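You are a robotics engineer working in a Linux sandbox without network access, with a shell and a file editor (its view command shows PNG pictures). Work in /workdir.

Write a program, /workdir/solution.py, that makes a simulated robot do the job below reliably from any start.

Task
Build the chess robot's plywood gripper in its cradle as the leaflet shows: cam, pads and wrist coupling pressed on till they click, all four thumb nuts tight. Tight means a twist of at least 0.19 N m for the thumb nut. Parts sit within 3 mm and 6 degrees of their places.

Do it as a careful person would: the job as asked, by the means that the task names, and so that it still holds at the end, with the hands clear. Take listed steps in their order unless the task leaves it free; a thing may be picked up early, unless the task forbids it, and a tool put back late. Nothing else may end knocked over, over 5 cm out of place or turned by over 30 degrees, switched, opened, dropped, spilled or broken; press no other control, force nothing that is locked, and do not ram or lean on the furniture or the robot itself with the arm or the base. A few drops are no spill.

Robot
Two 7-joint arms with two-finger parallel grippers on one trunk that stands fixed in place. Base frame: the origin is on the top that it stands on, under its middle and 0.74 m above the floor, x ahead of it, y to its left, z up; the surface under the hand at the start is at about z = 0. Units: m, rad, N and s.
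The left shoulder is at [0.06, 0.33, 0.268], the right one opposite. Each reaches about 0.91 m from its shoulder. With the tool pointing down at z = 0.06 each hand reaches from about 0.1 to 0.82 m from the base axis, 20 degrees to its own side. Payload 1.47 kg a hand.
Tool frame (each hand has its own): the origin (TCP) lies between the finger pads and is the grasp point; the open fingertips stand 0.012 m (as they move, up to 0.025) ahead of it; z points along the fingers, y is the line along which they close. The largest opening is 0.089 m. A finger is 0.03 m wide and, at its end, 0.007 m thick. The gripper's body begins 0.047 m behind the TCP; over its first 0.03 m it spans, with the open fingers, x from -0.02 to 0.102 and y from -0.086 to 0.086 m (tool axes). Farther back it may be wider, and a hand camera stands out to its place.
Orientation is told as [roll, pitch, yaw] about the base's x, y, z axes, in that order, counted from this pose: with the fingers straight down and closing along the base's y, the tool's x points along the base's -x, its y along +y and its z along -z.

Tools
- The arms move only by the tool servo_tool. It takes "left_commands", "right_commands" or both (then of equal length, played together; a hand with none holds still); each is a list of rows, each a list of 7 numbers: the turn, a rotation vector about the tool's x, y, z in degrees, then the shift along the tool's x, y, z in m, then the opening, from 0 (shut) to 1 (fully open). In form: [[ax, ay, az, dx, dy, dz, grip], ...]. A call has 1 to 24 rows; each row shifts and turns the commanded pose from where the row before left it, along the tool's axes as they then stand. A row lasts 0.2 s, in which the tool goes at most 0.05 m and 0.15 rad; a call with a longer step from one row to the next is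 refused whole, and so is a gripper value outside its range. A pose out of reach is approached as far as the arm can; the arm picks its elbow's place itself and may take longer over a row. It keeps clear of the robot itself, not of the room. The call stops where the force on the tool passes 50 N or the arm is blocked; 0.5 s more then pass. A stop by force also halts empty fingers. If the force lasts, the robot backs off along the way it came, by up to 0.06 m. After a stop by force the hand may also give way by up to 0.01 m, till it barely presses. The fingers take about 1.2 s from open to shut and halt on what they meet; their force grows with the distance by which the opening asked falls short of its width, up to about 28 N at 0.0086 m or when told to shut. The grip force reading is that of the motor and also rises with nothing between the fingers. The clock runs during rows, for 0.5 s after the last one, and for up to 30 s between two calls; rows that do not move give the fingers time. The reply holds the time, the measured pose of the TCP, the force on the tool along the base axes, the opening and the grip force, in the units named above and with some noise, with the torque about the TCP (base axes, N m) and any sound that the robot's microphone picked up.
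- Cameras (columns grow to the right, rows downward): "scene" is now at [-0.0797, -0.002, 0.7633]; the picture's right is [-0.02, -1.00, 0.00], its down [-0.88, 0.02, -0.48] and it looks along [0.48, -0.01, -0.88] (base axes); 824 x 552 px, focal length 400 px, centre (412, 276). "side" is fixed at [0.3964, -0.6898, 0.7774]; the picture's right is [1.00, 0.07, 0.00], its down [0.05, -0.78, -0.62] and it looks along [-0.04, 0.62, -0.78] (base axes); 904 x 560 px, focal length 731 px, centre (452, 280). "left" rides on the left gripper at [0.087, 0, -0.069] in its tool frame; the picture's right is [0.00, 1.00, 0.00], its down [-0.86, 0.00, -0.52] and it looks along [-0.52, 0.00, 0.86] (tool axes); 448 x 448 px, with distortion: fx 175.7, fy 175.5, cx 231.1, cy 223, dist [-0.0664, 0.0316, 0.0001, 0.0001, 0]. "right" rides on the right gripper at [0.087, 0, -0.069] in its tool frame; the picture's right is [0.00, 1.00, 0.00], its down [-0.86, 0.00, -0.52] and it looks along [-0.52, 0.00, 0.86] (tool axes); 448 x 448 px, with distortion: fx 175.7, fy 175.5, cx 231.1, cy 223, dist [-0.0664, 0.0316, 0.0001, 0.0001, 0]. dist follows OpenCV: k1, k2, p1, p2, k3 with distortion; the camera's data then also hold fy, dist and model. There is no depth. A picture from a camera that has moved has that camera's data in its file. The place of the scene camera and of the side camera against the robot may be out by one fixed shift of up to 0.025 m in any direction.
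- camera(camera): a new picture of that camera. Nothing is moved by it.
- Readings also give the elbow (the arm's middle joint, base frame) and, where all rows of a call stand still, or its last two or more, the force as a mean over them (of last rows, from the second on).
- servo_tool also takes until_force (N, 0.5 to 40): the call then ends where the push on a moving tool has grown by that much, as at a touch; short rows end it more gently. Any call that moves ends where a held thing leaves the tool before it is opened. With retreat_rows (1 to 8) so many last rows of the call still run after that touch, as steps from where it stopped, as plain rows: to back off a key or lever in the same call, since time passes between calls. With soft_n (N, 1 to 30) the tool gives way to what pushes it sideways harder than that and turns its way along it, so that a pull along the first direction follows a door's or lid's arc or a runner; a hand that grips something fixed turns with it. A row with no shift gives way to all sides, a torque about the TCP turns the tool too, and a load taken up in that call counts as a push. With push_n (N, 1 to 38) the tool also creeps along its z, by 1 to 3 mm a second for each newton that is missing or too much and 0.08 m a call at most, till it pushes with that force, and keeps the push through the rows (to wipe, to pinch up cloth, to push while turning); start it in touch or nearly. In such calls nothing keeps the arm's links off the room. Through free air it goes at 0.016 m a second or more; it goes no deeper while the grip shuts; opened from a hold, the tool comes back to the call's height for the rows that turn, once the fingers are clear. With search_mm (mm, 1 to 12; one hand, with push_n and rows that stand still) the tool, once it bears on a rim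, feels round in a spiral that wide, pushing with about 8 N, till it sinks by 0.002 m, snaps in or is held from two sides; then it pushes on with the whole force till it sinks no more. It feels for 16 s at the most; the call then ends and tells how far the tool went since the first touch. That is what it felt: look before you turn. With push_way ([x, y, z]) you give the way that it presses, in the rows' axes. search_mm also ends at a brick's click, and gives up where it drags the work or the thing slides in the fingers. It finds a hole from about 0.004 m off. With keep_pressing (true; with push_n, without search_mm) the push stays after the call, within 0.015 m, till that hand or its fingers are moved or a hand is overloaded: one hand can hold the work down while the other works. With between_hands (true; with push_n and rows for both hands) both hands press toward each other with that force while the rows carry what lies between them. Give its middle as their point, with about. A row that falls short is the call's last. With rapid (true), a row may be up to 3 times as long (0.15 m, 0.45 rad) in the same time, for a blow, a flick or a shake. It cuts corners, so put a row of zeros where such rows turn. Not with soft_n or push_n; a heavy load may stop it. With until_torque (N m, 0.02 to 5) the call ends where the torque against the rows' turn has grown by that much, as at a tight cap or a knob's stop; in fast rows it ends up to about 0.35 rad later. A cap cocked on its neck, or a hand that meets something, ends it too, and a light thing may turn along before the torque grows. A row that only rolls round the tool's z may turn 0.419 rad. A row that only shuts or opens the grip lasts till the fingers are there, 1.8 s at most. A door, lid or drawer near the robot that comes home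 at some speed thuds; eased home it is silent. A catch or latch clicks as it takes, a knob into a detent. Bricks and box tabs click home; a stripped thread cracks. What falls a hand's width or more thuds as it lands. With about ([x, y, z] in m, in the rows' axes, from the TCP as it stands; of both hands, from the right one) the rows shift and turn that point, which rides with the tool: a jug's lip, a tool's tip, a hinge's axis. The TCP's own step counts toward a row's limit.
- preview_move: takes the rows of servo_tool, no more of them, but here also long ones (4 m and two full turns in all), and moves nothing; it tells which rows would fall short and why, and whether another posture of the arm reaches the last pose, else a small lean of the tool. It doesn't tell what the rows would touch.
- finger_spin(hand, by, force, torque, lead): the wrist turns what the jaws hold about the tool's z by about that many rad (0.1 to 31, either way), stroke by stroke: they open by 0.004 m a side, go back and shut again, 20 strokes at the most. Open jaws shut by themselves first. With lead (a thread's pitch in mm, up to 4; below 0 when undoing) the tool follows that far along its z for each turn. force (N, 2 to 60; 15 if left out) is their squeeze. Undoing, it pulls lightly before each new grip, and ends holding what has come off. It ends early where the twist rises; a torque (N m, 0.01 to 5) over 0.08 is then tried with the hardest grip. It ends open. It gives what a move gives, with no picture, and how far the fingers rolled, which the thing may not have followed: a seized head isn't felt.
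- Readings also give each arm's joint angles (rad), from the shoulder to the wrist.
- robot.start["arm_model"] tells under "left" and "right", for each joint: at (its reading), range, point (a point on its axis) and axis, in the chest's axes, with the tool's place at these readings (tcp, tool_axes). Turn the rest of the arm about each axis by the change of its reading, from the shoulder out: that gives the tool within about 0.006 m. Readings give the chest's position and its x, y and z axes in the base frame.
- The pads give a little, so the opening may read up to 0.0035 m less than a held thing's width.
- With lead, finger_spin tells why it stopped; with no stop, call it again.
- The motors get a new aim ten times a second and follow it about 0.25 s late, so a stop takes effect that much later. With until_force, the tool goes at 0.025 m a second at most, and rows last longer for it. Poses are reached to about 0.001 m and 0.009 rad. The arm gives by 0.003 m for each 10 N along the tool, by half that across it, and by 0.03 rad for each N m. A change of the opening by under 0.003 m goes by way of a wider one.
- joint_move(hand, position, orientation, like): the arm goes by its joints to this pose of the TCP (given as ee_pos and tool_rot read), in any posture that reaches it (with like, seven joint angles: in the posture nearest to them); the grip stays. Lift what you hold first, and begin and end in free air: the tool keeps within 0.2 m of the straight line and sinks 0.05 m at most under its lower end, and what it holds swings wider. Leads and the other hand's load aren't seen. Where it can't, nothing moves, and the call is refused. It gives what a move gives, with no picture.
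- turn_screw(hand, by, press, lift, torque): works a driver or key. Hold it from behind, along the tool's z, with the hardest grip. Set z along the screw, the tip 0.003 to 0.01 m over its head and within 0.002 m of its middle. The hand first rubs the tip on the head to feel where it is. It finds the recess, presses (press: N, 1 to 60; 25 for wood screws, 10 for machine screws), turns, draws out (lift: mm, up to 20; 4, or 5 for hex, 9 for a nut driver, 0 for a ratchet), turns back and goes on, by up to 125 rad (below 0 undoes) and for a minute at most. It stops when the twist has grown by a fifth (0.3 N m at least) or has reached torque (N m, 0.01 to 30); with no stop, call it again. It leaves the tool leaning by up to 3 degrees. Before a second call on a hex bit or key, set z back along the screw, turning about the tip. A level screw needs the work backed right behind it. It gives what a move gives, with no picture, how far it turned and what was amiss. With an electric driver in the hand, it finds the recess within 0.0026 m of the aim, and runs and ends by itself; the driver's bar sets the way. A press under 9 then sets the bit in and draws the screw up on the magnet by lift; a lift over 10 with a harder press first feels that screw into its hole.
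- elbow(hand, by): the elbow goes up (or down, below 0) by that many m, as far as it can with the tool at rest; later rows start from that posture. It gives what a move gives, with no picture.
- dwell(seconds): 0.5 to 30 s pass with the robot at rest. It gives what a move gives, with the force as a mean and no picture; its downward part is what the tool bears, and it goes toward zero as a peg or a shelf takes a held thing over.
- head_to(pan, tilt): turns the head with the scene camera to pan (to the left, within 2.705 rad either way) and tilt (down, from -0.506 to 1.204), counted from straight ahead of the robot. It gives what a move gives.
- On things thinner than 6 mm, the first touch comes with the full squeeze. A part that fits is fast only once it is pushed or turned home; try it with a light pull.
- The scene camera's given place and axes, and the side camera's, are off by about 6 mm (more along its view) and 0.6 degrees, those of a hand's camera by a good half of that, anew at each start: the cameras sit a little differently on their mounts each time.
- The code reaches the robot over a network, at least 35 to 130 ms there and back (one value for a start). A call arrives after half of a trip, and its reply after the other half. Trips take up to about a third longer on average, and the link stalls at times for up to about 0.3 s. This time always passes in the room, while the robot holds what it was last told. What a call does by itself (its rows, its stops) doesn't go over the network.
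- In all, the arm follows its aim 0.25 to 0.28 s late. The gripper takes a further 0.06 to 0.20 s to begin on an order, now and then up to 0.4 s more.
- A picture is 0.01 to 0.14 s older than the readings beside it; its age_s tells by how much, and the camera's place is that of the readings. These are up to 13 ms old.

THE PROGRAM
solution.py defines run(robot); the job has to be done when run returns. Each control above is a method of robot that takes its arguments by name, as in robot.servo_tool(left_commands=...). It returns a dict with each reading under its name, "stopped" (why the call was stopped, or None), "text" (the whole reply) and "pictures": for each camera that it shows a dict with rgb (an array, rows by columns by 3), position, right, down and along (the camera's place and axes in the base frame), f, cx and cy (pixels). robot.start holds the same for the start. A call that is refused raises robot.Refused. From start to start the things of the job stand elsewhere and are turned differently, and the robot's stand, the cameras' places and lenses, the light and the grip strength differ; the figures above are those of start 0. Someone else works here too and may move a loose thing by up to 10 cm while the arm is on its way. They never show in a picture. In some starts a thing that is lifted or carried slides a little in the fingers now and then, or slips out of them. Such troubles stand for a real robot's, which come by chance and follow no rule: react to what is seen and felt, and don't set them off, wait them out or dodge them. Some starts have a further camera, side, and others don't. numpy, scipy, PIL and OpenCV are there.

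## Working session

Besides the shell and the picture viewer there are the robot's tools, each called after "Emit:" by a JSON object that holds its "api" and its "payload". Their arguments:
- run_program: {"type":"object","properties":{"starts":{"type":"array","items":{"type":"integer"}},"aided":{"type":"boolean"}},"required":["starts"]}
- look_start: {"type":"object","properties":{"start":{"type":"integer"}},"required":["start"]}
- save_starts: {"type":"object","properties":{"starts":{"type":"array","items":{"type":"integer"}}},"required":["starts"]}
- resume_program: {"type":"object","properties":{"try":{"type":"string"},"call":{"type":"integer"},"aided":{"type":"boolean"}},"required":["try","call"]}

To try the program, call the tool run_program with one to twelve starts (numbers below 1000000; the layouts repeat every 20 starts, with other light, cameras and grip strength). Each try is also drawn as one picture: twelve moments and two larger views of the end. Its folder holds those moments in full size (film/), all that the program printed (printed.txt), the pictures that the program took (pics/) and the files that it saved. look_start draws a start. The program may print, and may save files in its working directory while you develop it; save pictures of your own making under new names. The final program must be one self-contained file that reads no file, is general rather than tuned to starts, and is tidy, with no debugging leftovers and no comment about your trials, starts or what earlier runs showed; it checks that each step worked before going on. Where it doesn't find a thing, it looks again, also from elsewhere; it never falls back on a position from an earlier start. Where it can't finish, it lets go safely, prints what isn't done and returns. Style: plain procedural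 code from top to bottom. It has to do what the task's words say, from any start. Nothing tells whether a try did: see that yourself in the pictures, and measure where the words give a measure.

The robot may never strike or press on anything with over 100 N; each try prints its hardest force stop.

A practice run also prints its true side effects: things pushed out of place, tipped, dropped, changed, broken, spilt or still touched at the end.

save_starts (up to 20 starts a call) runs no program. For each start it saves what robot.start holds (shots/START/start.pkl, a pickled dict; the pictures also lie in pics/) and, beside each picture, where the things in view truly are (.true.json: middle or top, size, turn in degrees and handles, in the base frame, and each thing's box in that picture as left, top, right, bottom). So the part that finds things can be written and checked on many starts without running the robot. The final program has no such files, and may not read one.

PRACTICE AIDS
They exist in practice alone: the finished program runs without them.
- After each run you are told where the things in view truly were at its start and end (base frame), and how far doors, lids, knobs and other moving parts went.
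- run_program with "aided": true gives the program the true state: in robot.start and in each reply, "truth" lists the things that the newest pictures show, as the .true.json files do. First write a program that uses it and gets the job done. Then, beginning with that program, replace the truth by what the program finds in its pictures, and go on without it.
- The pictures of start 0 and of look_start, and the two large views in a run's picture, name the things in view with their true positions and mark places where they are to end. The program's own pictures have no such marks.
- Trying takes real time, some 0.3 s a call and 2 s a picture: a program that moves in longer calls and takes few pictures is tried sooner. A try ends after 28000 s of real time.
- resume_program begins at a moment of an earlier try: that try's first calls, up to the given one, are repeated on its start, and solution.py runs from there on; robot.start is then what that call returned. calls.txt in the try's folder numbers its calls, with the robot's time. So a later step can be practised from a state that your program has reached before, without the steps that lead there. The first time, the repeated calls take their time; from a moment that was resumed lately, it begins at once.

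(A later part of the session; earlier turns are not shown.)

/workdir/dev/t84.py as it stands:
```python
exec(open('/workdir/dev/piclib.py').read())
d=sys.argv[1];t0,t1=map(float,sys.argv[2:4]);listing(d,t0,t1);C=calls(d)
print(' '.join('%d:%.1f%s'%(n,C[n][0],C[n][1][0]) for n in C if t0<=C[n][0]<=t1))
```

Emit:
{"api": "run_program", "payload": {"starts": [212,213,214,215,216,217,218,219,226,227,228,230]}}

```text
start 212: the program ran to its end; ended at 1883 s after 1160 calls; force stops 0; side effects: none; picture: runs/039_start212/film.png
truly, at the start (base frame, m): servo motor middle [0.274, -0.002, 0.031], turned -137.0 degrees; pivot bush middle [0.355, 0.301, 0.033], turned 32.0 degrees; plywood finger middle [0.559, 0.295, 0.02], turned 141.0 degrees; collar middle [0.328, 0.046, 0.019], turned -31.0 degrees; pivot bush middle [0.502, 0.113, 0.033], turned -13.0 degrees; plywood finger middle [0.181, -0.103, 0.012], turned -7.0 degrees; collar middle [0.329, -0.025, 0.019], turned 75.0 degrees; spacer middle [0.209, 0.131, 0.025], turned -135.0 degrees; spacer middle [0.292, -0.119, 0.039], turned -4.0 degrees; spacer middle [0.298, -0.166, 0.039], turned -1.0 degrees; spacer middle [0.31, -0.358, 0.039], turned -32.0 degrees; cover plate middle [0.439, -0.199, 0.026], turned -90.0 degrees; oval cam middle [0.2, 0.22, 0.006], turned 163.0 degrees; grip pad middle [0.164, 0.061, 0.007], turned -17.0 degrees; grip pad middle [0.456, 0.314, 0.021], turned -11.0 degrees; thumb nut middle [0.179, -0.356, 0.007], turned -135.0 degrees
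truly, at the end (base frame, m): servo motor middle [0.451, -0.024, 0.04], turned -91.0 degrees; pivot bush middle [0.401, 0.001, 0.042], turned 134.0 degrees; plywood finger middle [0.376, 0.001, 0.061], turned -89.0 degrees; collar middle [0.401, 0.0, 0.066], turned -127.0 degrees; pivot bush middle [0.401, -0.047, 0.042], turned -9.0 degrees; plywood finger middle [0.375, -0.049, 0.061], turned -91.0 degrees; collar middle [0.401, -0.047, 0.066], turned 126.0 degrees; spacer middle [0.466, 0.021, 0.047], turned 91.0 degrees; spacer middle [0.376, 0.022, 0.047], turned -36.0 degrees; spacer middle [0.466, -0.068, 0.047], turned 119.0 degrees; spacer middle [0.376, -0.068, 0.047], turned -6.0 degrees; cover plate middle [0.421, -0.024, 0.083], turned 0.0 degrees; oval cam middle [0.441, -0.024, 0.056], turned -90.0 degrees; grip pad middle [0.302, -0.046, 0.068], turned -52.0 degrees; grip pad middle [0.303, -0.001, 0.068], turned -35.0 degrees; thumb nut middle [0.466, 0.022, 0.084], turned -44.0 degrees
Trying again, as the collar has slipped out.
Trying again, as the servo is not where it was seen.
The servo is on.
The cam is on, with a click.
Trying again, as the bush has slipped out.
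The bush is on.
The bush is on.
The left finger is on.
The right finger is on.
The collar is on.
The collar is on.
The pad is on, with a click.
The pad is on, with a click.
The spacer is on.
The spacer is on.
The spacer is on.
The spacer is on.
The cover is on.
The nut is on.
The nut took four pulls of 0.26 N m or more.
The nut is on.
The nut took four pulls of 0.23 N m or more.
The nut is on.
The nut took four pulls of 0.24 N m or more.
The nut is on.
The nut took four pulls of 0.26 N m or more.
The coupling is on, with a click.
The gripper is built.

start 213: the program ran to its end; ended at 1992 s after 1165 calls; force stops 0; side effects: none; picture: runs/039_start213/film.png
truly, at the start (base frame, m): servo motor middle [0.495, 0.339, 0.031], turned 34.0 degrees; pivot bush middle [0.3, 0.306, 0.033], turned -61.0 degrees; plywood finger middle [0.203, -0.001, 0.018], turned -172.0 degrees; collar middle [0.501, 0.153, 0.019], turned 101.0 degrees; pivot bush middle [0.305, 0.163, 0.033], turned -175.0 degrees; plywood finger middle [0.404, 0.126, 0.026], turned 149.0 degrees; collar middle [0.272, 0.393, 0.005], turned -118.0 degrees; spacer middle [0.212, -0.169, 0.025], turned 171.0 degrees; spacer middle [0.206, -0.333, 0.025], turned -135.0 degrees; spacer middle [0.355, -0.205, 0.039], turned -164.0 degrees; spacer middle [0.548, -0.3, 0.025], turned 52.0 degrees; cover plate middle [0.439, -0.199, 0.026], turned -90.0 degrees; oval cam middle [0.242, 0.214, 0.02], turned 73.0 degrees; grip pad middle [0.309, -0.104, 0.021], turned -41.0 degrees; grip pad middle [0.447, 0.355, 0.021], turned -5.0 degrees; thumb nut middle [0.17, -0.258, 0.007], turned 142.0 degrees
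truly, at the end (base frame, m): servo motor middle [0.45, -0.024, 0.04], turned -90.0 degrees; plywood finger middle [0.376, 0.002, 0.061], turned -90.0 degrees; collar middle [0.401, 0.0, 0.066], turned 99.0 degrees; pivot bush middle [0.4, -0.048, 0.042], turned -160.0 degrees; plywood finger middle [0.375, -0.05, 0.061], turned -90.0 degrees; spacer middle [0.466, -0.069, 0.047], turned -70.0 degrees; spacer middle [0.375, 0.021, 0.047], turned -37.0 degrees; spacer middle [0.375, -0.069, 0.047], turned -142.0 degrees; spacer middle [0.466, 0.021, 0.047], turned -53.0 degrees; cover plate middle [0.421, -0.024, 0.083], turned 0.0 degrees; grip pad middle [0.303, 0.0, 0.068], turned -82.0 degrees; grip pad middle [0.302, -0.049, 0.068], turned -154.0 degrees; thumb nut middle [0.466, 0.021, 0.084], turned -133.0 degrees; thumb nut middle [0.376, -0.069, 0.084], turned 162.0 degrees; thumb nut middle [0.376, 0.021, 0.084], turned -2.0 degrees; thumb nut middle [0.466, -0.069, 0.084], turned 176.0 degrees
Trying again, as the servo is not where it was seen.
The servo is on.
The cam is on, with a click.
The bush is on.
The bush is on.
The left finger is on.
The right finger is on.
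The collar is on.
The collar is on.
The pad is on, with a click.
Trying again, as the pad has slipped out.
The pad is on, with a click.
The spacer is on.
The spacer is on.
The spacer is on.
Trying again, as the spacer has slipped out.
The spacer is on.
The cover is on.
Trying again, as the nut has slipped out.
The nut is on.
The nut took four pulls of 0.23 N m or more.
The nut is on.
The nut took four pulls of 0.22 N m or more.
The nut is on.
The nut took four pulls of 0.24 N m or more.
The nut is on.
The nut took four pulls of 0.22 N m or more.
The coupling is on, with a click.
The gripper is built.

start 214: the program ran to its end; ended at 2173 s after 1308 calls; force stops 0; side effects: none; picture: runs/039_start214/film.png
truly, at the start (base frame, m): servo motor middle [0.463, 0.1, 0.031], turned 173.0 degrees; pivot bush middle [0.195, 0.393, 0.033], turned -134.0 degrees; plywood finger middle [0.343, 0.413, 0.025], turned 175.0 degrees; collar middle [0.158, 0.216, 0.009], turned -64.0 degrees; pivot bush middle [0.278, 0.272, 0.033], turned 15.0 degrees; plywood finger middle [0.409, 0.219, 0.026], turned 171.0 degrees; collar middle [0.414, 0.396, 0.019], turned -102.0 degrees; spacer middle [0.252, -0.066, 0.039], turned 2.0 degrees; spacer middle [0.327, -0.265, 0.039], turned -74.0 degrees; spacer middle [0.431, -0.365, 0.025], turned -65.0 degrees; spacer middle [0.185, -0.034, 0.039], turned 107.0 degrees; cover plate middle [0.389, -0.149, 0.026], turned -90.0 degrees; oval cam middle [0.217, 0.145, 0.02], turned 163.0 degrees; grip pad middle [0.177, 0.258, 0.021], turned -90.0 degrees; grip pad middle [0.136, 0.168, 0.007], turned -23.0 degrees; thumb nut middle [0.194, 0.022, 0.021], turned 1.0 degrees
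truly, at the end (base frame, m): servo motor middle [0.401, 0.026, 0.04], turned -91.0 degrees; pivot bush middle [0.35, 0.002, 0.042], turned 82.0 degrees; plywood finger middle [0.326, 0.052, 0.061], turned -91.0 degrees; collar middle [0.351, 0.002, 0.066], turned 27.0 degrees; pivot bush middle [0.351, 0.051, 0.042], turned 10.0 degrees; plywood finger middle [0.326, 0.001, 0.061], turned -91.0 degrees; spacer middle [0.327, 0.072, 0.047], turned -45.0 degrees; spacer middle [0.325, -0.019, 0.047], turned -142.0 degrees; spacer middle [0.415, -0.02, 0.047], turned 40.0 degrees; spacer middle [0.417, 0.07, 0.047], turned 68.0 degrees; cover plate middle [0.371, 0.027, 0.083], turned -1.0 degrees; oval cam middle [0.391, 0.026, 0.056], turned 88.0 degrees; grip pad middle [0.253, 0.052, 0.068], turned 72.0 degrees; grip pad middle [0.253, 0.004, 0.068], turned -57.0 degrees; thumb nut middle [0.417, 0.07, 0.084], turned -21.0 degrees; thumb nut middle [0.327, 0.072, 0.084], turned -54.0 degrees
The servo is on.
The cam is on, with a click.
The bush is on.
The bush is on.
The left finger is on.
The right finger is on.
The collar is on.
The collar is on.
The pad is on, with a click.
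The pad is on, with a click.
Trying again, as the spacer has slipped out.
The spacer is on.
The spacer is on.
The spacer is on.
The spacer is on.
The cover is on.
The nut is on.
The nut took four pulls of 0.29 N m or more.
The nut is on.
The nut took four pulls of 0.27 N m or more.
The nut is on.
The nut took four pulls of 0.26 N m or more.
The nut is on.
The nut took four pulls of 0.24 N m or more.
The coupling is on, with a click.
The gripper is built.

start 215: the program ran to its end; ended at 1736 s after 1082 calls; force stops 0; side effects: none; picture: runs/039_start215/film.png
truly, at the start (base frame, m): servo motor middle [0.558, 0.372, 0.017], turned 49.0 degrees; pivot bush middle [0.503, 0.174, 0.033], turned 159.0 degrees; plywood finger middle [0.272, 0.071, 0.026], turned -166.0 degrees; collar middle [0.505, 0.256, 0.019], turned -119.0 degrees; pivot bush middle [0.393, 0.499, 0.019], turned -170.0 degrees; plywood finger middle [0.416, 0.338, 0.026], turned -111.0 degrees; collar middle [0.293, 0.441, 0.019], turned -100.0 degrees; spacer middle [0.207, -0.083, 0.025], turned 124.0 degrees; spacer middle [0.366, 0.185, 0.039], turned -145.0 degrees; spacer middle [0.51, -0.282, 0.039], turned -91.0 degrees; spacer middle [0.169, -0.104, 0.025], turned -176.0 degrees; cover plate middle [0.443, -0.151, 0.026], turned -103.0 degrees; oval cam middle [0.257, 0.319, 0.02], turned -77.0 degrees; grip pad middle [0.208, 0.035, 0.007], turned 105.0 degrees; grip pad middle [0.197, 0.328, 0.007], turned -118.0 degrees; thumb nut middle [0.323, -0.27, 0.021], turned -34.0 degrees
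truly, at the end (base frame, m): servo motor middle [0.451, 0.075, 0.04], turned -91.0 degrees; pivot bush middle [0.4, 0.052, 0.042], turned 170.0 degrees; plywood finger middle [0.376, 0.102, 0.061], turned -91.0 degrees; collar middle [0.401, 0.1, 0.066], turned -90.0 degrees; pivot bush middle [0.401, 0.1, 0.042], turned 177.0 degrees; plywood finger middle [0.375, 0.051, 0.061], turned -91.0 degrees; collar middle [0.415, 0.076, 0.032], turned -5.0 degrees; spacer middle [0.467, 0.12, 0.047], turned -24.0 degrees; spacer middle [0.375, 0.031, 0.047], turned -129.0 degrees; spacer middle [0.465, 0.03, 0.047], turned -38.0 degrees; spacer middle [0.376, 0.121, 0.047], turned 144.0 degrees; cover plate middle [0.42, 0.076, 0.083], turned -1.0 degrees; oval cam middle [0.441, 0.076, 0.056], turned -90.0 degrees; grip pad middle [0.302, 0.054, 0.068], turned -150.0 degrees; grip pad middle [0.303, 0.101, 0.068], turned -12.0 degrees; thumb nut middle [0.375, 0.032, 0.084], turned -7.0 degrees
The servo is on.
The cam is on, with a click.
The bush is on.
The bush is on.
Trying again, as the left finger has turned in the fingers.
The left finger is on.
The right finger is on.
The collar is on.
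The collar is on.
The pad is on, with a click.
The pad is on, with a click.
The spacer is on.
The spacer is on.
The spacer is on.
The spacer is on.
The cover is on.
The nut is on.
The nut took four pulls of 0.22 N m or more.
The nut is on.
The nut took four pulls of 0.22 N m or more.
The nut is on.
The nut took four pulls of 0.22 N m or more.
The nut is on.
The nut took four pulls of 0.22 N m or more.
The coupling is on, with a click.
The gripper is built.

start 216: the program ran to its end; ended at 2347 s after 1532 calls; force stops 0; side effects: none; picture: runs/039_start216/film.png
truly, at the start (base frame, m): servo motor middle [0.552, 0.32, 0.01], turned 84.0 degrees; pivot bush middle [0.349, 0.319, 0.019], turned 172.0 degrees; plywood finger middle [0.188, 0.227, 0.021], turned -129.0 degrees; collar middle [0.542, 0.237, 0.005], turned -112.0 degrees; pivot bush middle [0.374, 0.039, 0.033], turned 171.0 degrees; plywood finger middle [0.395, 0.106, 0.026], turned -107.0 degrees; collar middle [0.505, 0.074, 0.019], turned -51.0 degrees; spacer middle [0.254, -0.007, 0.039], turned -138.0 degrees; spacer middle [0.194, -0.223, 0.025], turned 82.0 degrees; spacer middle [0.342, -0.452, 0.039], turned -27.0 degrees; spacer middle [0.223, -0.177, 0.039], turned -104.0 degrees; cover plate middle [0.439, -0.249, 0.026], turned -90.0 degrees; oval cam middle [0.225, 0.128, 0.02], turned 109.0 degrees; grip pad middle [0.418, 0.026, 0.021], turned 63.0 degrees; grip pad middle [0.456, 0.016, 0.021], turned -27.0 degrees; thumb nut middle [0.171, -0.021, 0.007], turned -90.0 degrees
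truly, at the end (base frame, m): servo motor middle [0.451, -0.074, 0.04], turned -90.0 degrees; pivot bush middle [0.401, -0.05, 0.042], turned 51.0 degrees; plywood finger middle [0.377, -0.048, 0.061], turned -90.0 degrees; collar middle [0.401, -0.05, 0.066], turned 67.0 degrees; pivot bush middle [0.401, -0.098, 0.042], turned -174.0 degrees; plywood finger middle [0.375, -0.099, 0.061], turned -91.0 degrees; collar middle [0.4, -0.097, 0.066], turned -35.0 degrees; spacer middle [0.466, -0.119, 0.047], turned -38.0 degrees; spacer middle [0.466, -0.029, 0.047], turned 66.0 degrees; spacer middle [0.376, -0.028, 0.047], turned -69.0 degrees; spacer middle [0.375, -0.119, 0.047], turned 83.0 degrees; cover plate middle [0.421, -0.073, 0.083], turned 0.0 degrees; oval cam middle [0.441, -0.074, 0.056], turned 89.0 degrees; grip pad middle [0.304, -0.05, 0.068], turned -58.0 degrees; grip pad middle [0.302, -0.097, 0.068], turned 35.0 degrees; thumb nut middle [0.466, -0.119, 0.084], turned -74.0 degrees
Trying again, as the fingers missed the nut.
Trying again, as the servo has slipped out.
The servo is on.
The cam is on, with a click.
Trying again, as the bush has slipped out.
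The bush is on.
The bush is on.
Trying again, as the left finger has slipped out.
The left finger is on.
Trying again, as the right finger has slipped out.
The right finger is on.
The collar is on.
The collar is on.
The pad is on, with a click.
The pad is on, with a click.
Trying again, as the spacer has slipped out.
The spacer is on.
The spacer is on.
The spacer is on.
Trying again, as the spacer has slipped out.
The spacer is on.
Trying again, as the cover has slipped out.
The cover is on.
The nut is on.
The nut took four pulls of 0.22 N m or more.
The nut is on.
The nut took four pulls of 0.22 N m or more.
The nut is on.
The nut took four pulls of 0.22 N m or more.
The nut is on.
The nut took four pulls of 0.23 N m or more.
The coupling is on, with a click.
The gripper is built.

start 217: the program ran to its end; ended at 1725 s after 1081 calls; force stops 0; side effects: none; picture: runs/039_start217/film.png
truly, at the start (base frame, m): servo motor middle [0.415, 0.253, 0.031], turned -78.0 degrees; pivot bush middle [0.429, 0.07, 0.033], turned -111.0 degrees; plywood finger middle [0.176, 0.081, 0.012], turned 26.0 degrees; collar middle [0.273, 0.009, 0.019], turned -105.0 degrees; pivot bush middle [0.511, 0.15, 0.033], turned 36.0 degrees; plywood finger middle [0.298, 0.371, 0.021], turned 108.0 degrees; collar middle [0.502, 0.253, 0.019], turned -69.0 degrees; spacer middle [0.349, 0.196, 0.039], turned -5.0 degrees; spacer middle [0.259, -0.313, 0.039], turned -68.0 degrees; spacer middle [0.444, -0.372, 0.039], turned -25.0 degrees; spacer middle [0.188, -0.064, 0.025], turned 65.0 degrees; cover plate middle [0.427, -0.188, 0.026], turned 77.0 degrees; oval cam middle [0.465, 0.171, 0.02], turned -171.0 degrees; grip pad middle [0.27, 0.23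, 0.021], turned 47.0 degrees; grip pad middle [0.274, -0.192, 0.021], turned 118.0 degrees; thumb nut middle [0.346, 0.136, 0.021], turned 82.0 degrees
truly, at the end (base frame, m): servo motor middle [0.451, -0.024, 0.04], turned -90.0 degrees; pivot bush middle [0.401, -0.048, 0.042], turned -98.0 degrees; plywood finger middle [0.376, 0.002, 0.061], turned -90.0 degrees; collar middle [0.401, -0.048, 0.066], turned -99.0 degrees; pivot bush middle [0.401, 0.0, 0.042], turned 5.0 degrees; plywood finger middle [0.376, -0.049, 0.061], turned -89.0 degrees; collar middle [0.401, 0.0, 0.066], turned -144.0 degrees; spacer middle [0.466, -0.069, 0.047], turned 122.0 degrees; spacer middle [0.375, 0.021, 0.047], turned -83.0 degrees; spacer middle [0.376, -0.069, 0.047], turned 20.0 degrees; spacer middle [0.466, 0.021, 0.047], turned 23.0 degrees; cover plate middle [0.421, -0.024, 0.083], turned 90.0 degrees; oval cam middle [0.441, -0.024, 0.056], turned -90.0 degrees; grip pad middle [0.303, 0.0, 0.068], turned 31.0 degrees; grip pad middle [0.303, -0.048, 0.068], turned 97.0 degrees; thumb nut middle [0.376, 0.021, 0.084], turned 91.0 degrees
The servo is on.
The cam is on, with a click.
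The bush is on.
The bush is on.
The left finger is on.
The right finger is on.
The collar is on.
The collar is on.
The pad is on, with a click.
The pad is on, with a click.
The spacer is on.
The spacer is on.
The spacer is on.
The spacer is on.
Trying again, as the cover is not where it was seen.
The cover is on.
The nut is on.
The nut took four pulls of 0.24 N m or more.
The nut is on.
The nut took four pulls of 0.26 N m or more.
The nut is on.
The nut took four pulls of 0.25 N m or more.
The nut is on.
The nut took four pulls of 0.23 N m or more.
The coupling is on, with a click.
The gripper is built.

start 218: the program ran to its end; ended at 1850 s after 1121 calls; force stops 0; side effects: none; picture: runs/039_start218/film.png
truly, at the start (base frame, m): servo motor middle [0.514, 0.09, 0.031], turned -171.0 degrees; pivot bush middle [0.197, 0.387, 0.019], turned -54.0 degrees; plywood finger middle [0.301, 0.322, 0.026], turned -174.0 degrees; collar middle [0.305, 0.504, 0.005], turned -11.0 degrees; pivot bush middle [0.467, 0.318, 0.033], turned 14.0 degrees; plywood finger middle [0.387, 0.261, 0.026], turned -165.0 degrees; collar middle [0.245, 0.307, 0.019], turned 77.0 degrees; spacer middle [0.228, -0.287, 0.039], turned 48.0 degrees; spacer middle [0.451, -0.012, 0.039], turned -118.0 degrees; spacer middle [0.276, -0.262, 0.039], turned -68.0 degrees; spacer middle [0.518, -0.012, 0.039], turned 103.0 degrees; cover plate middle [0.439, -0.099, 0.026], turned -90.0 degrees; oval cam middle [0.475, 0.208, 0.02], turned -176.0 degrees; grip pad middle [0.209, 0.334, 0.007], turned 5.0 degrees; grip pad middle [0.283, -0.136, 0.021], turned 17.0 degrees; thumb nut middle [0.174, -0.085, 0.007], turned -96.0 degrees
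truly, at the end (base frame, m): servo motor middle [0.451, 0.076, 0.04], turned -91.0 degrees; pivot bush middle [0.4, 0.052, 0.042], turned -177.0 degrees; plywood finger middle [0.376, 0.102, 0.061], turned -90.0 degrees; collar middle [0.401, 0.101, 0.066], turned -11.0 degrees; pivot bush middle [0.401, 0.1, 0.042], turned -14.0 degrees; plywood finger middle [0.375, 0.051, 0.061], turned -90.0 degrees; collar middle [0.4, 0.052, 0.066], turned 48.0 degrees; spacer middle [0.465, 0.031, 0.047], turned -148.0 degrees; spacer middle [0.376, 0.122, 0.047], turned -157.0 degrees; spacer middle [0.466, 0.12, 0.047], turned 156.0 degrees; spacer middle [0.375, 0.032, 0.047], turned 126.0 degrees; cover plate middle [0.421, 0.076, 0.083], turned -91.0 degrees; oval cam middle [0.441, 0.076, 0.056], turned -93.0 degrees; grip pad middle [0.302, 0.052, 0.068], turned -174.0 degrees; grip pad middle [0.303, 0.101, 0.068], turned -7.0 degrees; thumb nut middle [0.467, 0.121, 0.084], turned -86.0 degrees
The servo is on.
The cam is on, with a click.
The bush is on.
The bush is on.
The left finger is on.
The right finger is on.
The collar is on.
The collar is on.
The pad is on, with a click.
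The pad is on, with a click.
The spacer is on.
The spacer is on.
The spacer is on.
The spacer is on.
The cover is on.
The nut is on.
The nut took four pulls of 0.26 N m or more.
The nut is on.
The nut took four pulls of 0.22 N m or more.
The nut is on.
The nut took four pulls of 0.24 N m or more.
The nut is on.
The nut took four pulls of 0.23 N m or more.
The coupling is on, with a click.
The gripper is built.

start 219: the program ran to its end; ended at 1938 s after 1169 calls; force stops 0; side effects: none; picture: runs/039_start219/film.png
truly, at the start (base frame, m): servo motor middle [0.398, 0.345, 0.031], turned 69.0 degrees; pivot bush middle [0.199, 0.176, 0.019], turned 164.0 degrees; plywood finger middle [0.545, 0.288, 0.02], turned 22.0 degrees; collar middle [0.423, 0.2, 0.019], turned 62.0 degrees; pivot bush middle [0.317, 0.368, 0.019], turned 155.0 degrees; plywood finger middle [0.375, 0.113, 0.026], turned 90.0 degrees; collar middle [0.186, 0.022, 0.005], turned 1.0 degrees; spacer middle [0.234, 0.012, 0.039], turned -90.0 degrees; spacer middle [0.251, -0.367, 0.039], turned 31.0 degrees; spacer middle [0.532, -0.368, 0.025], turned -159.0 degrees; spacer middle [0.434, -0.283, 0.039], turned 39.0 degrees; cover plate middle [0.447, -0.174, 0.026], turned 26.0 degrees; oval cam middle [0.345, 0.295, 0.02], turned -173.0 degrees; grip pad middle [0.207, 0.075, 0.007], turned 57.0 degrees; grip pad middle [0.252, 0.371, 0.007], turned 45.0 degrees; thumb nut middle [0.238, -0.176, 0.021], turned -123.0 degrees
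truly, at the end (base frame, m): servo motor middle [0.451, -0.024, 0.04], turned -91.0 degrees; pivot bush middle [0.401, 0.001, 0.042], turned 142.0 degrees; plywood finger middle [0.376, 0.003, 0.061], turned -91.0 degrees; collar middle [0.401, -0.047, 0.066], turned 82.0 degrees; pivot bush middle [0.401, -0.047, 0.042], turned 172.0 degrees; plywood finger middle [0.375, -0.048, 0.061], turned -91.0 degrees; collar middle [0.402, 0.001, 0.066], turned -55.0 degrees; spacer middle [0.466, -0.069, 0.047], turned 29.0 degrees; spacer middle [0.377, 0.022, 0.047], turned -144.0 degrees; spacer middle [0.375, -0.068, 0.047], turned -158.0 degrees; spacer middle [0.467, 0.021, 0.047], turned 25.0 degrees; cover plate middle [0.421, -0.024, 0.083], turned -1.0 degrees; oval cam middle [0.441, -0.024, 0.056], turned -90.0 degrees; grip pad middle [0.303, 0.002, 0.068], turned -113.0 degrees; grip pad middle [0.302, -0.046, 0.068], turned -167.0 degrees; thumb nut middle [0.376, -0.068, 0.084], turned 173.0 degrees
The servo is on.
The cam is on, with a click.
The bush is on.
The bush is on.
The left finger is on.
The right finger is on.
The collar is on.
The collar is on.
The pad is on, with a click.
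The pad is on, with a click.
The spacer is on.
The spacer is on.
The spacer is on.
The spacer is on.
The cover is on.
The nut is on.
The nut took four pulls of 0.22 N m or more.
The nut is on.
The nut took four pulls of 0.23 N m or more.
The nut is on.
The nut took four pulls of 0.23 N m or more.
The nut is on.
The nut took four pulls of 0.23 N m or more.
The coupling is on, with a click.
The gripper is built.

start 226: the program ran to its end; ended at 1862 s after 1106 calls; force stops 0; side effects: none; picture: runs/039_start226/film.png
truly, at the start (base frame, m): servo motor middle [0.484, 0.34, 0.017], turned -170.0 degrees; pivot bush middle [0.253, 0.13, 0.033], turned -136.0 degrees; plywood finger middle [0.264, 0.19, 0.026], turned -98.0 degrees; collar middle [0.54, 0.311, 0.005], turned -174.0 degrees; pivot bush middle [0.277, 0.275, 0.033], turned 66.0 degrees; plywood finger middle [0.555, 0.224, 0.021], turned 120.0 degrees; collar middle [0.237, 0.257, 0.019], turned 46.0 degrees; spacer middle [0.545, -0.379, 0.025], turned 76.0 degrees; spacer middle [0.314, -0.193, 0.039], turned 103.0 degrees; spacer middle [0.186, -0.013, 0.025], turned 127.0 degrees; spacer middle [0.275, -0.16, 0.039], turned 166.0 degrees; cover plate middle [0.439, -0.249, 0.026], turned -90.0 degrees; oval cam middle [0.385, 0.206, 0.02], turned -132.0 degrees; grip pad middle [0.171, -0.07, 0.007], turned 104.0 degrees; grip pad middle [0.284, -0.023, 0.021], turned 66.0 degrees; thumb nut middle [0.498, -0.363, 0.021], turned -138.0 degrees
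truly, at the end (base frame, m): servo motor middle [0.451, -0.074, 0.04], turned -90.0 degrees; pivot bush middle [0.401, -0.098, 0.042], turned -121.0 degrees; plywood finger middle [0.376, -0.048, 0.061], turned -89.0 degrees; collar middle [0.401, -0.098, 0.066], turned 82.0 degrees; pivot bush middle [0.401, -0.05, 0.042], turned 51.0 degrees; plywood finger middle [0.376, -0.099, 0.061], turned -90.0 degrees; collar middle [0.401, -0.05, 0.066], turned -30.0 degrees; spacer middle [0.465, -0.12, 0.047], turned -158.0 degrees; spacer middle [0.375, -0.12, 0.047], turned 163.0 degrees; spacer middle [0.466, -0.03, 0.047], turned 156.0 degrees; spacer middle [0.376, -0.03, 0.047], turned 142.0 degrees; cover plate middle [0.421, -0.074, 0.083], turned 0.0 degrees; oval cam middle [0.441, -0.074, 0.056], turned -91.0 degrees; grip pad middle [0.303, -0.099, 0.068], turned 91.0 degrees; grip pad middle [0.303, -0.051, 0.068], turned -107.0 degrees; thumb nut middle [0.376, -0.12, 0.084], turned -140.0 degrees
The servo is on.
The cam is on, with a click.
The bush is on.
The bush is on.
The left finger is on.
The right finger is on.
The collar is on.
The collar is on.
The pad is on, with a click.
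The pad is on, with a click.
The spacer is on.
The spacer is on.
The spacer is on.
The spacer is on.
The cover is on.
The nut is on.
The nut took four pulls of 0.28 N m or more.
The nut is on.
The nut took four pulls of 0.27 N m or more.
The nut is on.
The nut took four pulls of 0.24 N m or more.
The nut is on.
The nut took four pulls of 0.23 N m or more.
The coupling is on, with a click.
The gripper is built.

start 227: the program ran to its end; ended at 2037 s after 1249 calls; force stops 0; side effects: none; picture: runs/039_start227/film.png
truly, at the start (base frame, m): servo motor middle [0.542, 0.232, 0.017], turned 19.0 degrees; pivot bush middle [0.291, 0.349, 0.033], turned -74.0 degrees; plywood finger middle [0.407, 0.183, 0.026], turned -101.0 degrees; collar middle [0.469, 0.324, 0.019], turned -109.0 degrees; pivot bush middle [0.446, 0.254, 0.033], turned -69.0 degrees; plywood finger middle [0.386, 0.1, 0.026], turned -90.0 degrees; collar middle [0.472, 0.398, 0.005], turned 39.0 degrees; spacer middle [0.376, -0.419, 0.025], turned 28.0 degrees; spacer middle [0.187, -0.126, 0.025], turned -99.0 degrees; spacer middle [0.171, -0.233, 0.025], turned 36.0 degrees; spacer middle [0.282, -0.043, 0.039], turned -166.0 degrees; cover plate middle [0.445, -0.224, 0.026], turned -170.0 degrees; oval cam middle [0.222, 0.295, 0.02], turned 125.0 degrees; grip pad middle [0.19, 0.231, 0.007], turned 113.0 degrees; grip pad middle [0.34, -0.095, 0.021], turned -93.0 degrees; thumb nut middle [0.333, -0.175, 0.021], turned 71.0 degrees
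truly, at the end (base frame, m): servo motor middle [0.451, -0.025, 0.04], turned -90.0 degrees; pivot bush middle [0.401, -0.049, 0.042], turned -8.0 degrees; plywood finger middle [0.375, 0.001, 0.061], turned -90.0 degrees; collar middle [0.401, -0.049, 0.066], turned -79.0 degrees; pivot bush middle [0.401, -0.001, 0.042], turned -79.0 degrees; plywood finger middle [0.376, -0.05, 0.061], turned -90.0 degrees; collar middle [0.401, 0.0, 0.066], turned -3.0 degrees; spacer middle [0.376, -0.07, 0.047], turned 37.0 degrees; spacer middle [0.466, 0.021, 0.047], turned -131.0 degrees; spacer middle [0.375, 0.021, 0.047], turned 139.0 degrees; spacer middle [0.466, -0.069, 0.047], turned -37.0 degrees; cover plate middle [0.421, -0.025, 0.083], turned -90.0 degrees; oval cam middle [0.441, -0.025, 0.056], turned 89.0 degrees; grip pad middle [0.303, -0.048, 0.068], turned 84.0 degrees; grip pad middle [0.302, -0.001, 0.068], turned 25.0 degrees; thumb nut middle [0.376, 0.021, 0.084], turned 154.0 degrees
The servo is on.
The cam is on, with a click.
The bush is on.
The bush is on.
The left finger is on.
The right finger is on.
The collar is on.
The collar is on.
Trying again, as the pad does not click this way up.
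The pad is on, with a click.
The pad is on, with a click.
The spacer is on.
The spacer is on.
The spacer is on.
The spacer is on.
The cover is on.
The nut is on.
The nut took four pulls of 0.22 N m or more.
Trying again, as the nut has slipped out.
Trying again, as the nut has slipped out.
The nut is on.
The nut took four pulls of 0.24 N m or more.
The nut is on.
The nut took four pulls of 0.23 N m or more.
The nut is on.
The nut took four pulls of 0.22 N m or more.
The coupling is on, with a click.
The gripper is built.

start 228: the program ran to its end; ended at 1771 s after 1040 calls; force stops 0; side effects: none; picture: runs/039_start228/film.png
truly, at the start (base frame, m): servo motor middle [0.505, 0.397, 0.017], turned -57.0 degrees; pivot bush middle [0.359, 0.407, 0.019], turned 155.0 degrees; plywood finger middle [0.263, 0.207, 0.026], turned -61.0 degrees; collar middle [0.46, 0.119, 0.019], turned -18.0 degrees; pivot bush middle [0.422, 0.345, 0.033], turned 42.0 degrees; plywood finger middle [0.165, -0.1, 0.012], turned -5.0 degrees; collar middle [0.235, 0.327, 0.019], turned 134.0 degrees; spacer middle [0.233, -0.041, 0.039], turned -25.0 degrees; spacer middle [0.397, -0.359, 0.039], turned -150.0 degrees; spacer middle [0.26, -0.35, 0.039], turned 82.0 degrees; spacer middle [0.312, -0.106, 0.039], turned -103.0 degrees; cover plate middle [0.439, -0.199, 0.026], turned -90.0 degrees; oval cam middle [0.343, 0.09, 0.02], turned 153.0 degrees; grip pad middle [0.517, 0.264, 0.021], turned -137.0 degrees; grip pad middle [0.21, 0.097, 0.008], turned -70.0 degrees; thumb nut middle [0.315, -0.157, 0.021], turned 59.0 degrees
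truly, at the end (base frame, m): servo motor middle [0.451, -0.024, 0.04], turned -90.0 degrees; pivot bush middle [0.401, -0.048, 0.042], turned 170.0 degrees; plywood finger middle [0.376, 0.001, 0.061], turned -89.0 degrees; collar middle [0.4, -0.047, 0.066], turned -8.0 degrees; pivot bush middle [0.401, 0.0, 0.042], turned 53.0 degrees; plywood finger middle [0.375, -0.049, 0.061], turned -90.0 degrees; collar middle [0.401, 0.0, 0.066], turned 37.0 degrees; spacer middle [0.465, -0.068, 0.047], turned 99.0 degrees; spacer middle [0.466, 0.022, 0.047], turned 81.0 degrees; spacer middle [0.376, 0.022, 0.047], turned 21.0 degrees; spacer middle [0.376, -0.068, 0.047], turned -62.0 degrees; cover plate middle [0.421, -0.024, 0.083], turned -90.0 degrees; oval cam middle [0.441, -0.024, 0.056], turned 90.0 degrees; grip pad middle [0.303, -0.001, 0.068], turned -170.0 degrees; grip pad middle [0.302, -0.048, 0.068], turned -96.0 degrees; thumb nut middle [0.376, 0.022, 0.084], turned -24.0 degrees
The servo is on.
The cam is on, with a click.
The bush is on.
The bush is on.
The left finger is on.
The right finger is on.
The collar is on.
The collar is on.
The pad is on, with a click.
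The pad is on, with a click.
The spacer is on.
The spacer is on.
The spacer is on.
The spacer is on.
The cover is on.
The nut is on.
The nut took four pulls of 0.26 N m or more.
The nut is on.
The nut took four pulls of 0.26 N m or more.
The nut is on.
The nut took four pulls of 0.30 N m or more.
The nut is on.
The nut took four pulls of 0.26 N m or more.
The coupling is on, with a click.
The gripper is built.

start 230: the program ran to its end; ended at 2125 s after 1292 calls; force stops 0; side effects: none; picture: runs/039_start230/film.png
truly, at the start (base frame, m): servo motor middle [0.172, 0.007, 0.017], turned -178.0 degrees; pivot bush middle [0.315, 0.119, 0.033], turned 96.0 degrees; plywood finger middle [0.238, 0.293, 0.026], turned -51.0 degrees; collar middle [0.34, 0.288, 0.019], turned -19.0 degrees; pivot bush middle [0.191, 0.145, 0.009], turned -94.0 degrees; plywood finger middle [0.253, -0.01, 0.026], turned 160.0 degrees; collar middle [0.445, 0.39, 0.005], turned 20.0 degrees; spacer middle [0.29, -0.234, 0.039], turned -30.0 degrees; spacer middle [0.209, -0.255, 0.025], turned -179.0 degrees; spacer middle [0.398, -0.102, 0.039], turned 91.0 degrees; spacer middle [0.196, -0.208, 0.006], turned 97.0 degrees; cover plate middle [0.432, -0.205, 0.026], turned -166.0 degrees; oval cam middle [0.357, 0.408, 0.006], turned -53.0 degrees; grip pad middle [0.21, 0.115, 0.007], turned -35.0 degrees; grip pad middle [0.5, 0.339, 0.021], turned 158.0 degrees; thumb nut middle [0.203, -0.167, 0.007], turned -153.0 degrees
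truly, at the end (base frame, m): servo motor middle [0.45, -0.023, 0.04], turned -90.0 degrees; pivot bush middle [0.4, 0.001, 0.042], turned 97.0 degrees; plywood finger middle [0.375, 0.003, 0.061], turned -90.0 degrees; collar middle [0.4, 0.001, 0.066], turned -38.0 degrees; pivot bush middle [0.401, -0.048, 0.042], turned -159.0 degrees; plywood finger middle [0.376, -0.049, 0.061], turned -91.0 degrees; collar middle [0.401, -0.048, 0.066], turned 49.0 degrees; spacer middle [0.465, 0.022, 0.047], turned -142.0 degrees; spacer middle [0.375, 0.022, 0.047], turned -148.0 degrees; spacer middle [0.466, -0.068, 0.047], turned -129.0 degrees; spacer middle [0.375, -0.068, 0.047], turned -63.0 degrees; cover plate middle [0.42, -0.023, 0.083], turned -180.0 degrees; oval cam middle [0.44, -0.023, 0.056], turned -89.0 degrees; grip pad middle [0.303, -0.047, 0.068], turned 93.0 degrees; grip pad middle [0.302, 0.001, 0.068], turned 156.0 degrees; thumb nut middle [0.465, 0.022, 0.084], turned -145.0 degrees
The servo is on.
The cam is on, with a click.
The bush is on.
The bush is on.
The left finger is on.
The right finger is on.
The collar is on.
The collar is on.
The pad is on, with a click.
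The pad is on, with a click.
The spacer is on.
The spacer is on.
The spacer is on.
The spacer is on.
The cover is on.
Trying again, as the left hand does not get there.
The nut is on.
The nut took four pulls of 0.26 N m or more.
The nut is on.
The nut took four pulls of 0.23 N m or more.
The nut is on.
The nut took four pulls of 0.25 N m or more.
The nut is on.
The nut took four pulls of 0.23 N m or more.
The coupling is on, with a click.
The gripper is built.
```

```bash
cd /workdir/dev
OMP_NUM_THREADS=1 python t84.py 039_start215 330 900 2>/dev/null | cut -c1-2500
```

```text
269 call 235 333.4 right [440.   76.  116.1] yaw -8 lean 0
282 call 247 355.4 left [391.3 499.3  89. ] yaw 0 lean 0
292 call 256 372.6 left [397.8  99.4 119.4] yaw -15 lean 0
299 call 262 381.9 left [397.6 100.2 111.9] yaw -15 lean 0
304 call 267 389.8 left [501.7 174.6 102.7] yaw 0 lean 0
312 call 275 400.6 left [399.7  51.7 119.6] yaw 15 lean 0
319 call 281 409.9 left [398.4  51.4 117.2] yaw 15 lean 0
324 call 286 418.0 left [342.4 258.3  88.7] yaw 162 lean 0
333 call 294 431.0 left [398.8 100.6 103. ] yaw -18 lean 0
347 call 307 453.0 left [358.2 254.3 135.7] yaw 0 lean 12
351 call 311 458.3 left [368.  243.3 135.9] yaw 75 lean 12
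355 call 315 462.6 left [307.3 297.8 151.4] yaw 145 lean 0
359 call 319 467.2 left [378.4 260.6 135.6] yaw -145 lean 12
364 call 323 472.1 left [365.7 264.5 135.5] yaw -70 lean 12
368 call 327 481.5 left [395.5  76.2 174.7] yaw 0 lean 12
372 call 331 486.3 left [412.3  54.7 174.7] yaw 75 lean 12
376 call 335 490.3 left [356.9 119.4 193.9] yaw 145 lean 0
380 call 339 494.5 left [437.   89.2 175.1] yaw -145 lean 12
385 call 343 499.1 left [410.5  97.7 174.1] yaw -70 lean 12
390 call 348 508.6 left [345.1 268.9  87.5] yaw 133 lean 0
398 call 356 521.0 left [399.  101.5 104.1] yaw -18 lean 0
408 call 365 533.2 left [401.6  99.7 122.3] yaw -16 lean 0
413 call 370 545.5 left [438.6 330.8  87.8] yaw -21 lean 0
422 call 378 561.3 left [400.9  52.3 104.8] yaw 0 lean 0
431 call 387 572.2 left [399.9  50.5 123.1] yaw 0 lean 0
437 call 392 580.4 left [503.4 257.7  89.4] yaw 15 lean 0
445 call 400 591.3 left [399.7 101.5 104.3] yaw 45 lean 0
451 call 406 597.9 left [398.7 100.  137.3] yaw 45 lean 0
457 call 412 609.3 left [291.5 442.7  88.9] yaw 0 lean 0
467 call 421 625.5 left [398.2  53.6 104.9] yaw 15 lean 0
473 call 427 632.6 left [397.   52.1 136.3] yaw 15 lean 0
486 call 439 655.5 right [194.6 329.8  76.3] yaw 150 lean 16
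504 call 456 684.1 right [ 280.1 -126.1  125.9] yaw 0 lean 12
508 call 460 692.8 right [ 288.2 -137.   126.6] yaw 75 lean 12
512 call 464 697.3 right [228.  -82.4 142.3] yaw 145 lean 0
516 call 468 702.6 right [ 300.6 -119.5  126.2] yaw -145 lean 12
520 call 472 707.2 right [ 286.7 -115.   125.5] yaw -70 lean 12
526 call 477 715.9 right [ 291.6 -123.4   88.4] yaw 0 lean 0
534 call 485 727.7 right [302.1 100.7 107.7] yaw -15 lean 0
542 call 493 746.1 right [303.6  96.7 130.4] yaw -15 lean 1
548 call 498 756.6 right [201.2  35.1  71.9] yaw 0 lean 0
564 call 514 787.0 right [ 278.7 -125.3  125.9] yaw 0 lean 12
569 call 518 795.8 right [ 287.3 -134.3  126.2] yaw 75 lean 12
573 call 522 800.3 right [226.9 -80.6 141.9] yaw 145 lean 0
577 call 526 805.5 right [ 298.9 -118.1  126. ] yaw -145 lean 12
581 call 530 810.3 right [ 286.9 -113.6  126.6] yaw -70 lean 12
586 call 535 820.2 right [ 289.3 -123.9   88.2] yaw 0 lean 0
594 call 543 831.1 right [301.2  52.2 107.3] yaw -30 lean 0
603 call 551 852.2 right [289.7  56.2  73.6] yaw -33 lean 1
605 call 553 853.9 right [289.5  55.   97.1] yaw -33 lean 0
613 call 561 868.6 right [295.7  57.8  85. ] yaw -35 lean 1
615 call 563 870.3 right [295.3  57.   97.7] yaw -34 lean 1
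626 call 573 894.4 right [297.8  43.5 123.8] yaw -27 lean 0
232:330.7s 233:332.1s 234:333.1s 235:333.4c 236:338.8s 237:340.2j 238:341.6j 239:343.0j 240:344.4j 241:346.1s 242:347.9s 243:349.7j 244:351.4j 245:353.2j 246:355.0s 247:355.4c 248:357.9s 249:359.3s 250:360.6s 251:361.6s 252:362.8s 253:366.9j 254:370.7j 255:372.3s 256:372.6c 257:373.8j 258:376.0s 259:379.5s 260:380.5s 261:381.5s 262:381.9c 263:384.1s 264:385.3s 265:387.1j 266:389.5s 267:389.8c 268:392.2s 269:393.6s 270:395.0s 271:395.8s 272:396.9s 273:398.6j 274:400.2s 275:400.6c 276:401.8j 277:403.9s 278:407.4s 279:408.6s 280:409.5s 281:409.9c 282:411.3s 283:412.6s 284:415.8j 285:417.6s 286:418.0c 287:420.4s 288:421.8s 289:423.2s 290:423.9s 291:425.1s 292:429.1j 293:430.7s 294:431.0c 295:432.4s 296:433.4s 297:436.8j 298:438.6s 299:441.6s 300:442.7s 301:443.7s 302:444.7s 303:446.4s 304:448.0s 305:451.3j 306:452.7s 307:453.0c 308:454.1s 309:456.6j 310:457.9s 311:458.3c 312:459.3s 313:461.1j 314:462.2s 315:462.6c 316:463.4s 317:465.5j 318:466.9s 319:467.2c 320:468.2s 321:470.4j 322:471.8s 323:472.1c 324:474.5s 325:480.0j 326:481.1s 327:481.5c 328:482.3s 329:484.6j 330:485.9s 331:486.3c 332:487.1s 333:489.0j 334:489.9s 335:490.3c 336:491.1s 337:493.0j 338:494.1s 339:494.5c 340:495.3s 341:497.6j 342:498.8s 343:499.1c 344:501.0s 345:502.4s 346:506.5j 347:508.3s 348:508.6c 349:511.0s 350:512.4s 351:513.8s 352:514.6s 353:515.7s 354:519.1j 355:520.7s 356:521.0c 357:522.4j 358:524.0s 359:524.8j 360:525.6j 361:528.0s 362:530.3s 363:531.8s 364:532.8s 365:533.2c 366:535.1s 367:536.2s 368:543.4j 369:545.2s 370:545.5c 371:548.0s 372:549.3s 373:550.7s 374:551.5s 375:552.7s 376:559.4j 377:560.9s 378:561.3c 379:562.3j 380:563.7s 381:564.5j 382:565.3j 383:567.5s 384:569.9s 385:570.9s 386:571.9s 387:572.2c 388:574.1s 389:575.4s 390:577.5j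 391:580.0s 392:580.4c 393:582.8s 394:584.2s 395:585.6s 396:586.3s 397:587.5s 398:589.4j 399:590.9s 400:591.3c 401:592.3j 402:594.2s 403:595.6s 404:596.6s 405:597.6s 406:597.9c 407:599.5s 408:600.6s 409:603.9j 410:607.2j 411:608.9s 412:609.3c 413:611.7s 414:613.1s 415:614.5s 416:615.3s 417:616.5s 418:620.1j 419:623.6j 420:625.1s 421:625.5c 422:626.5j 423:628.7s 424:630.1s 425:631.1s 426:632.2s 427:632.6c 428:639.1s 429:640.9j 430:642.5j 431:644.2j 432:645.2s 433:646.5j 434:648.5j 435:649.6j 436:650.9j 437:652.2j 438:655.2s 439:655.5c 440:658.0s 441:659.3s 442:660.8s 443:662.3s 444:663.8s 445:666.7j 446:668.7j 447:670.7s 448:673.3s 449:674.5s 450:675.5s 451:676.5s 452:678.2s 453:679.8s 454:682.4j 455:683.8s 456:684.1c 457:685.2s 458:691.1j 459
```

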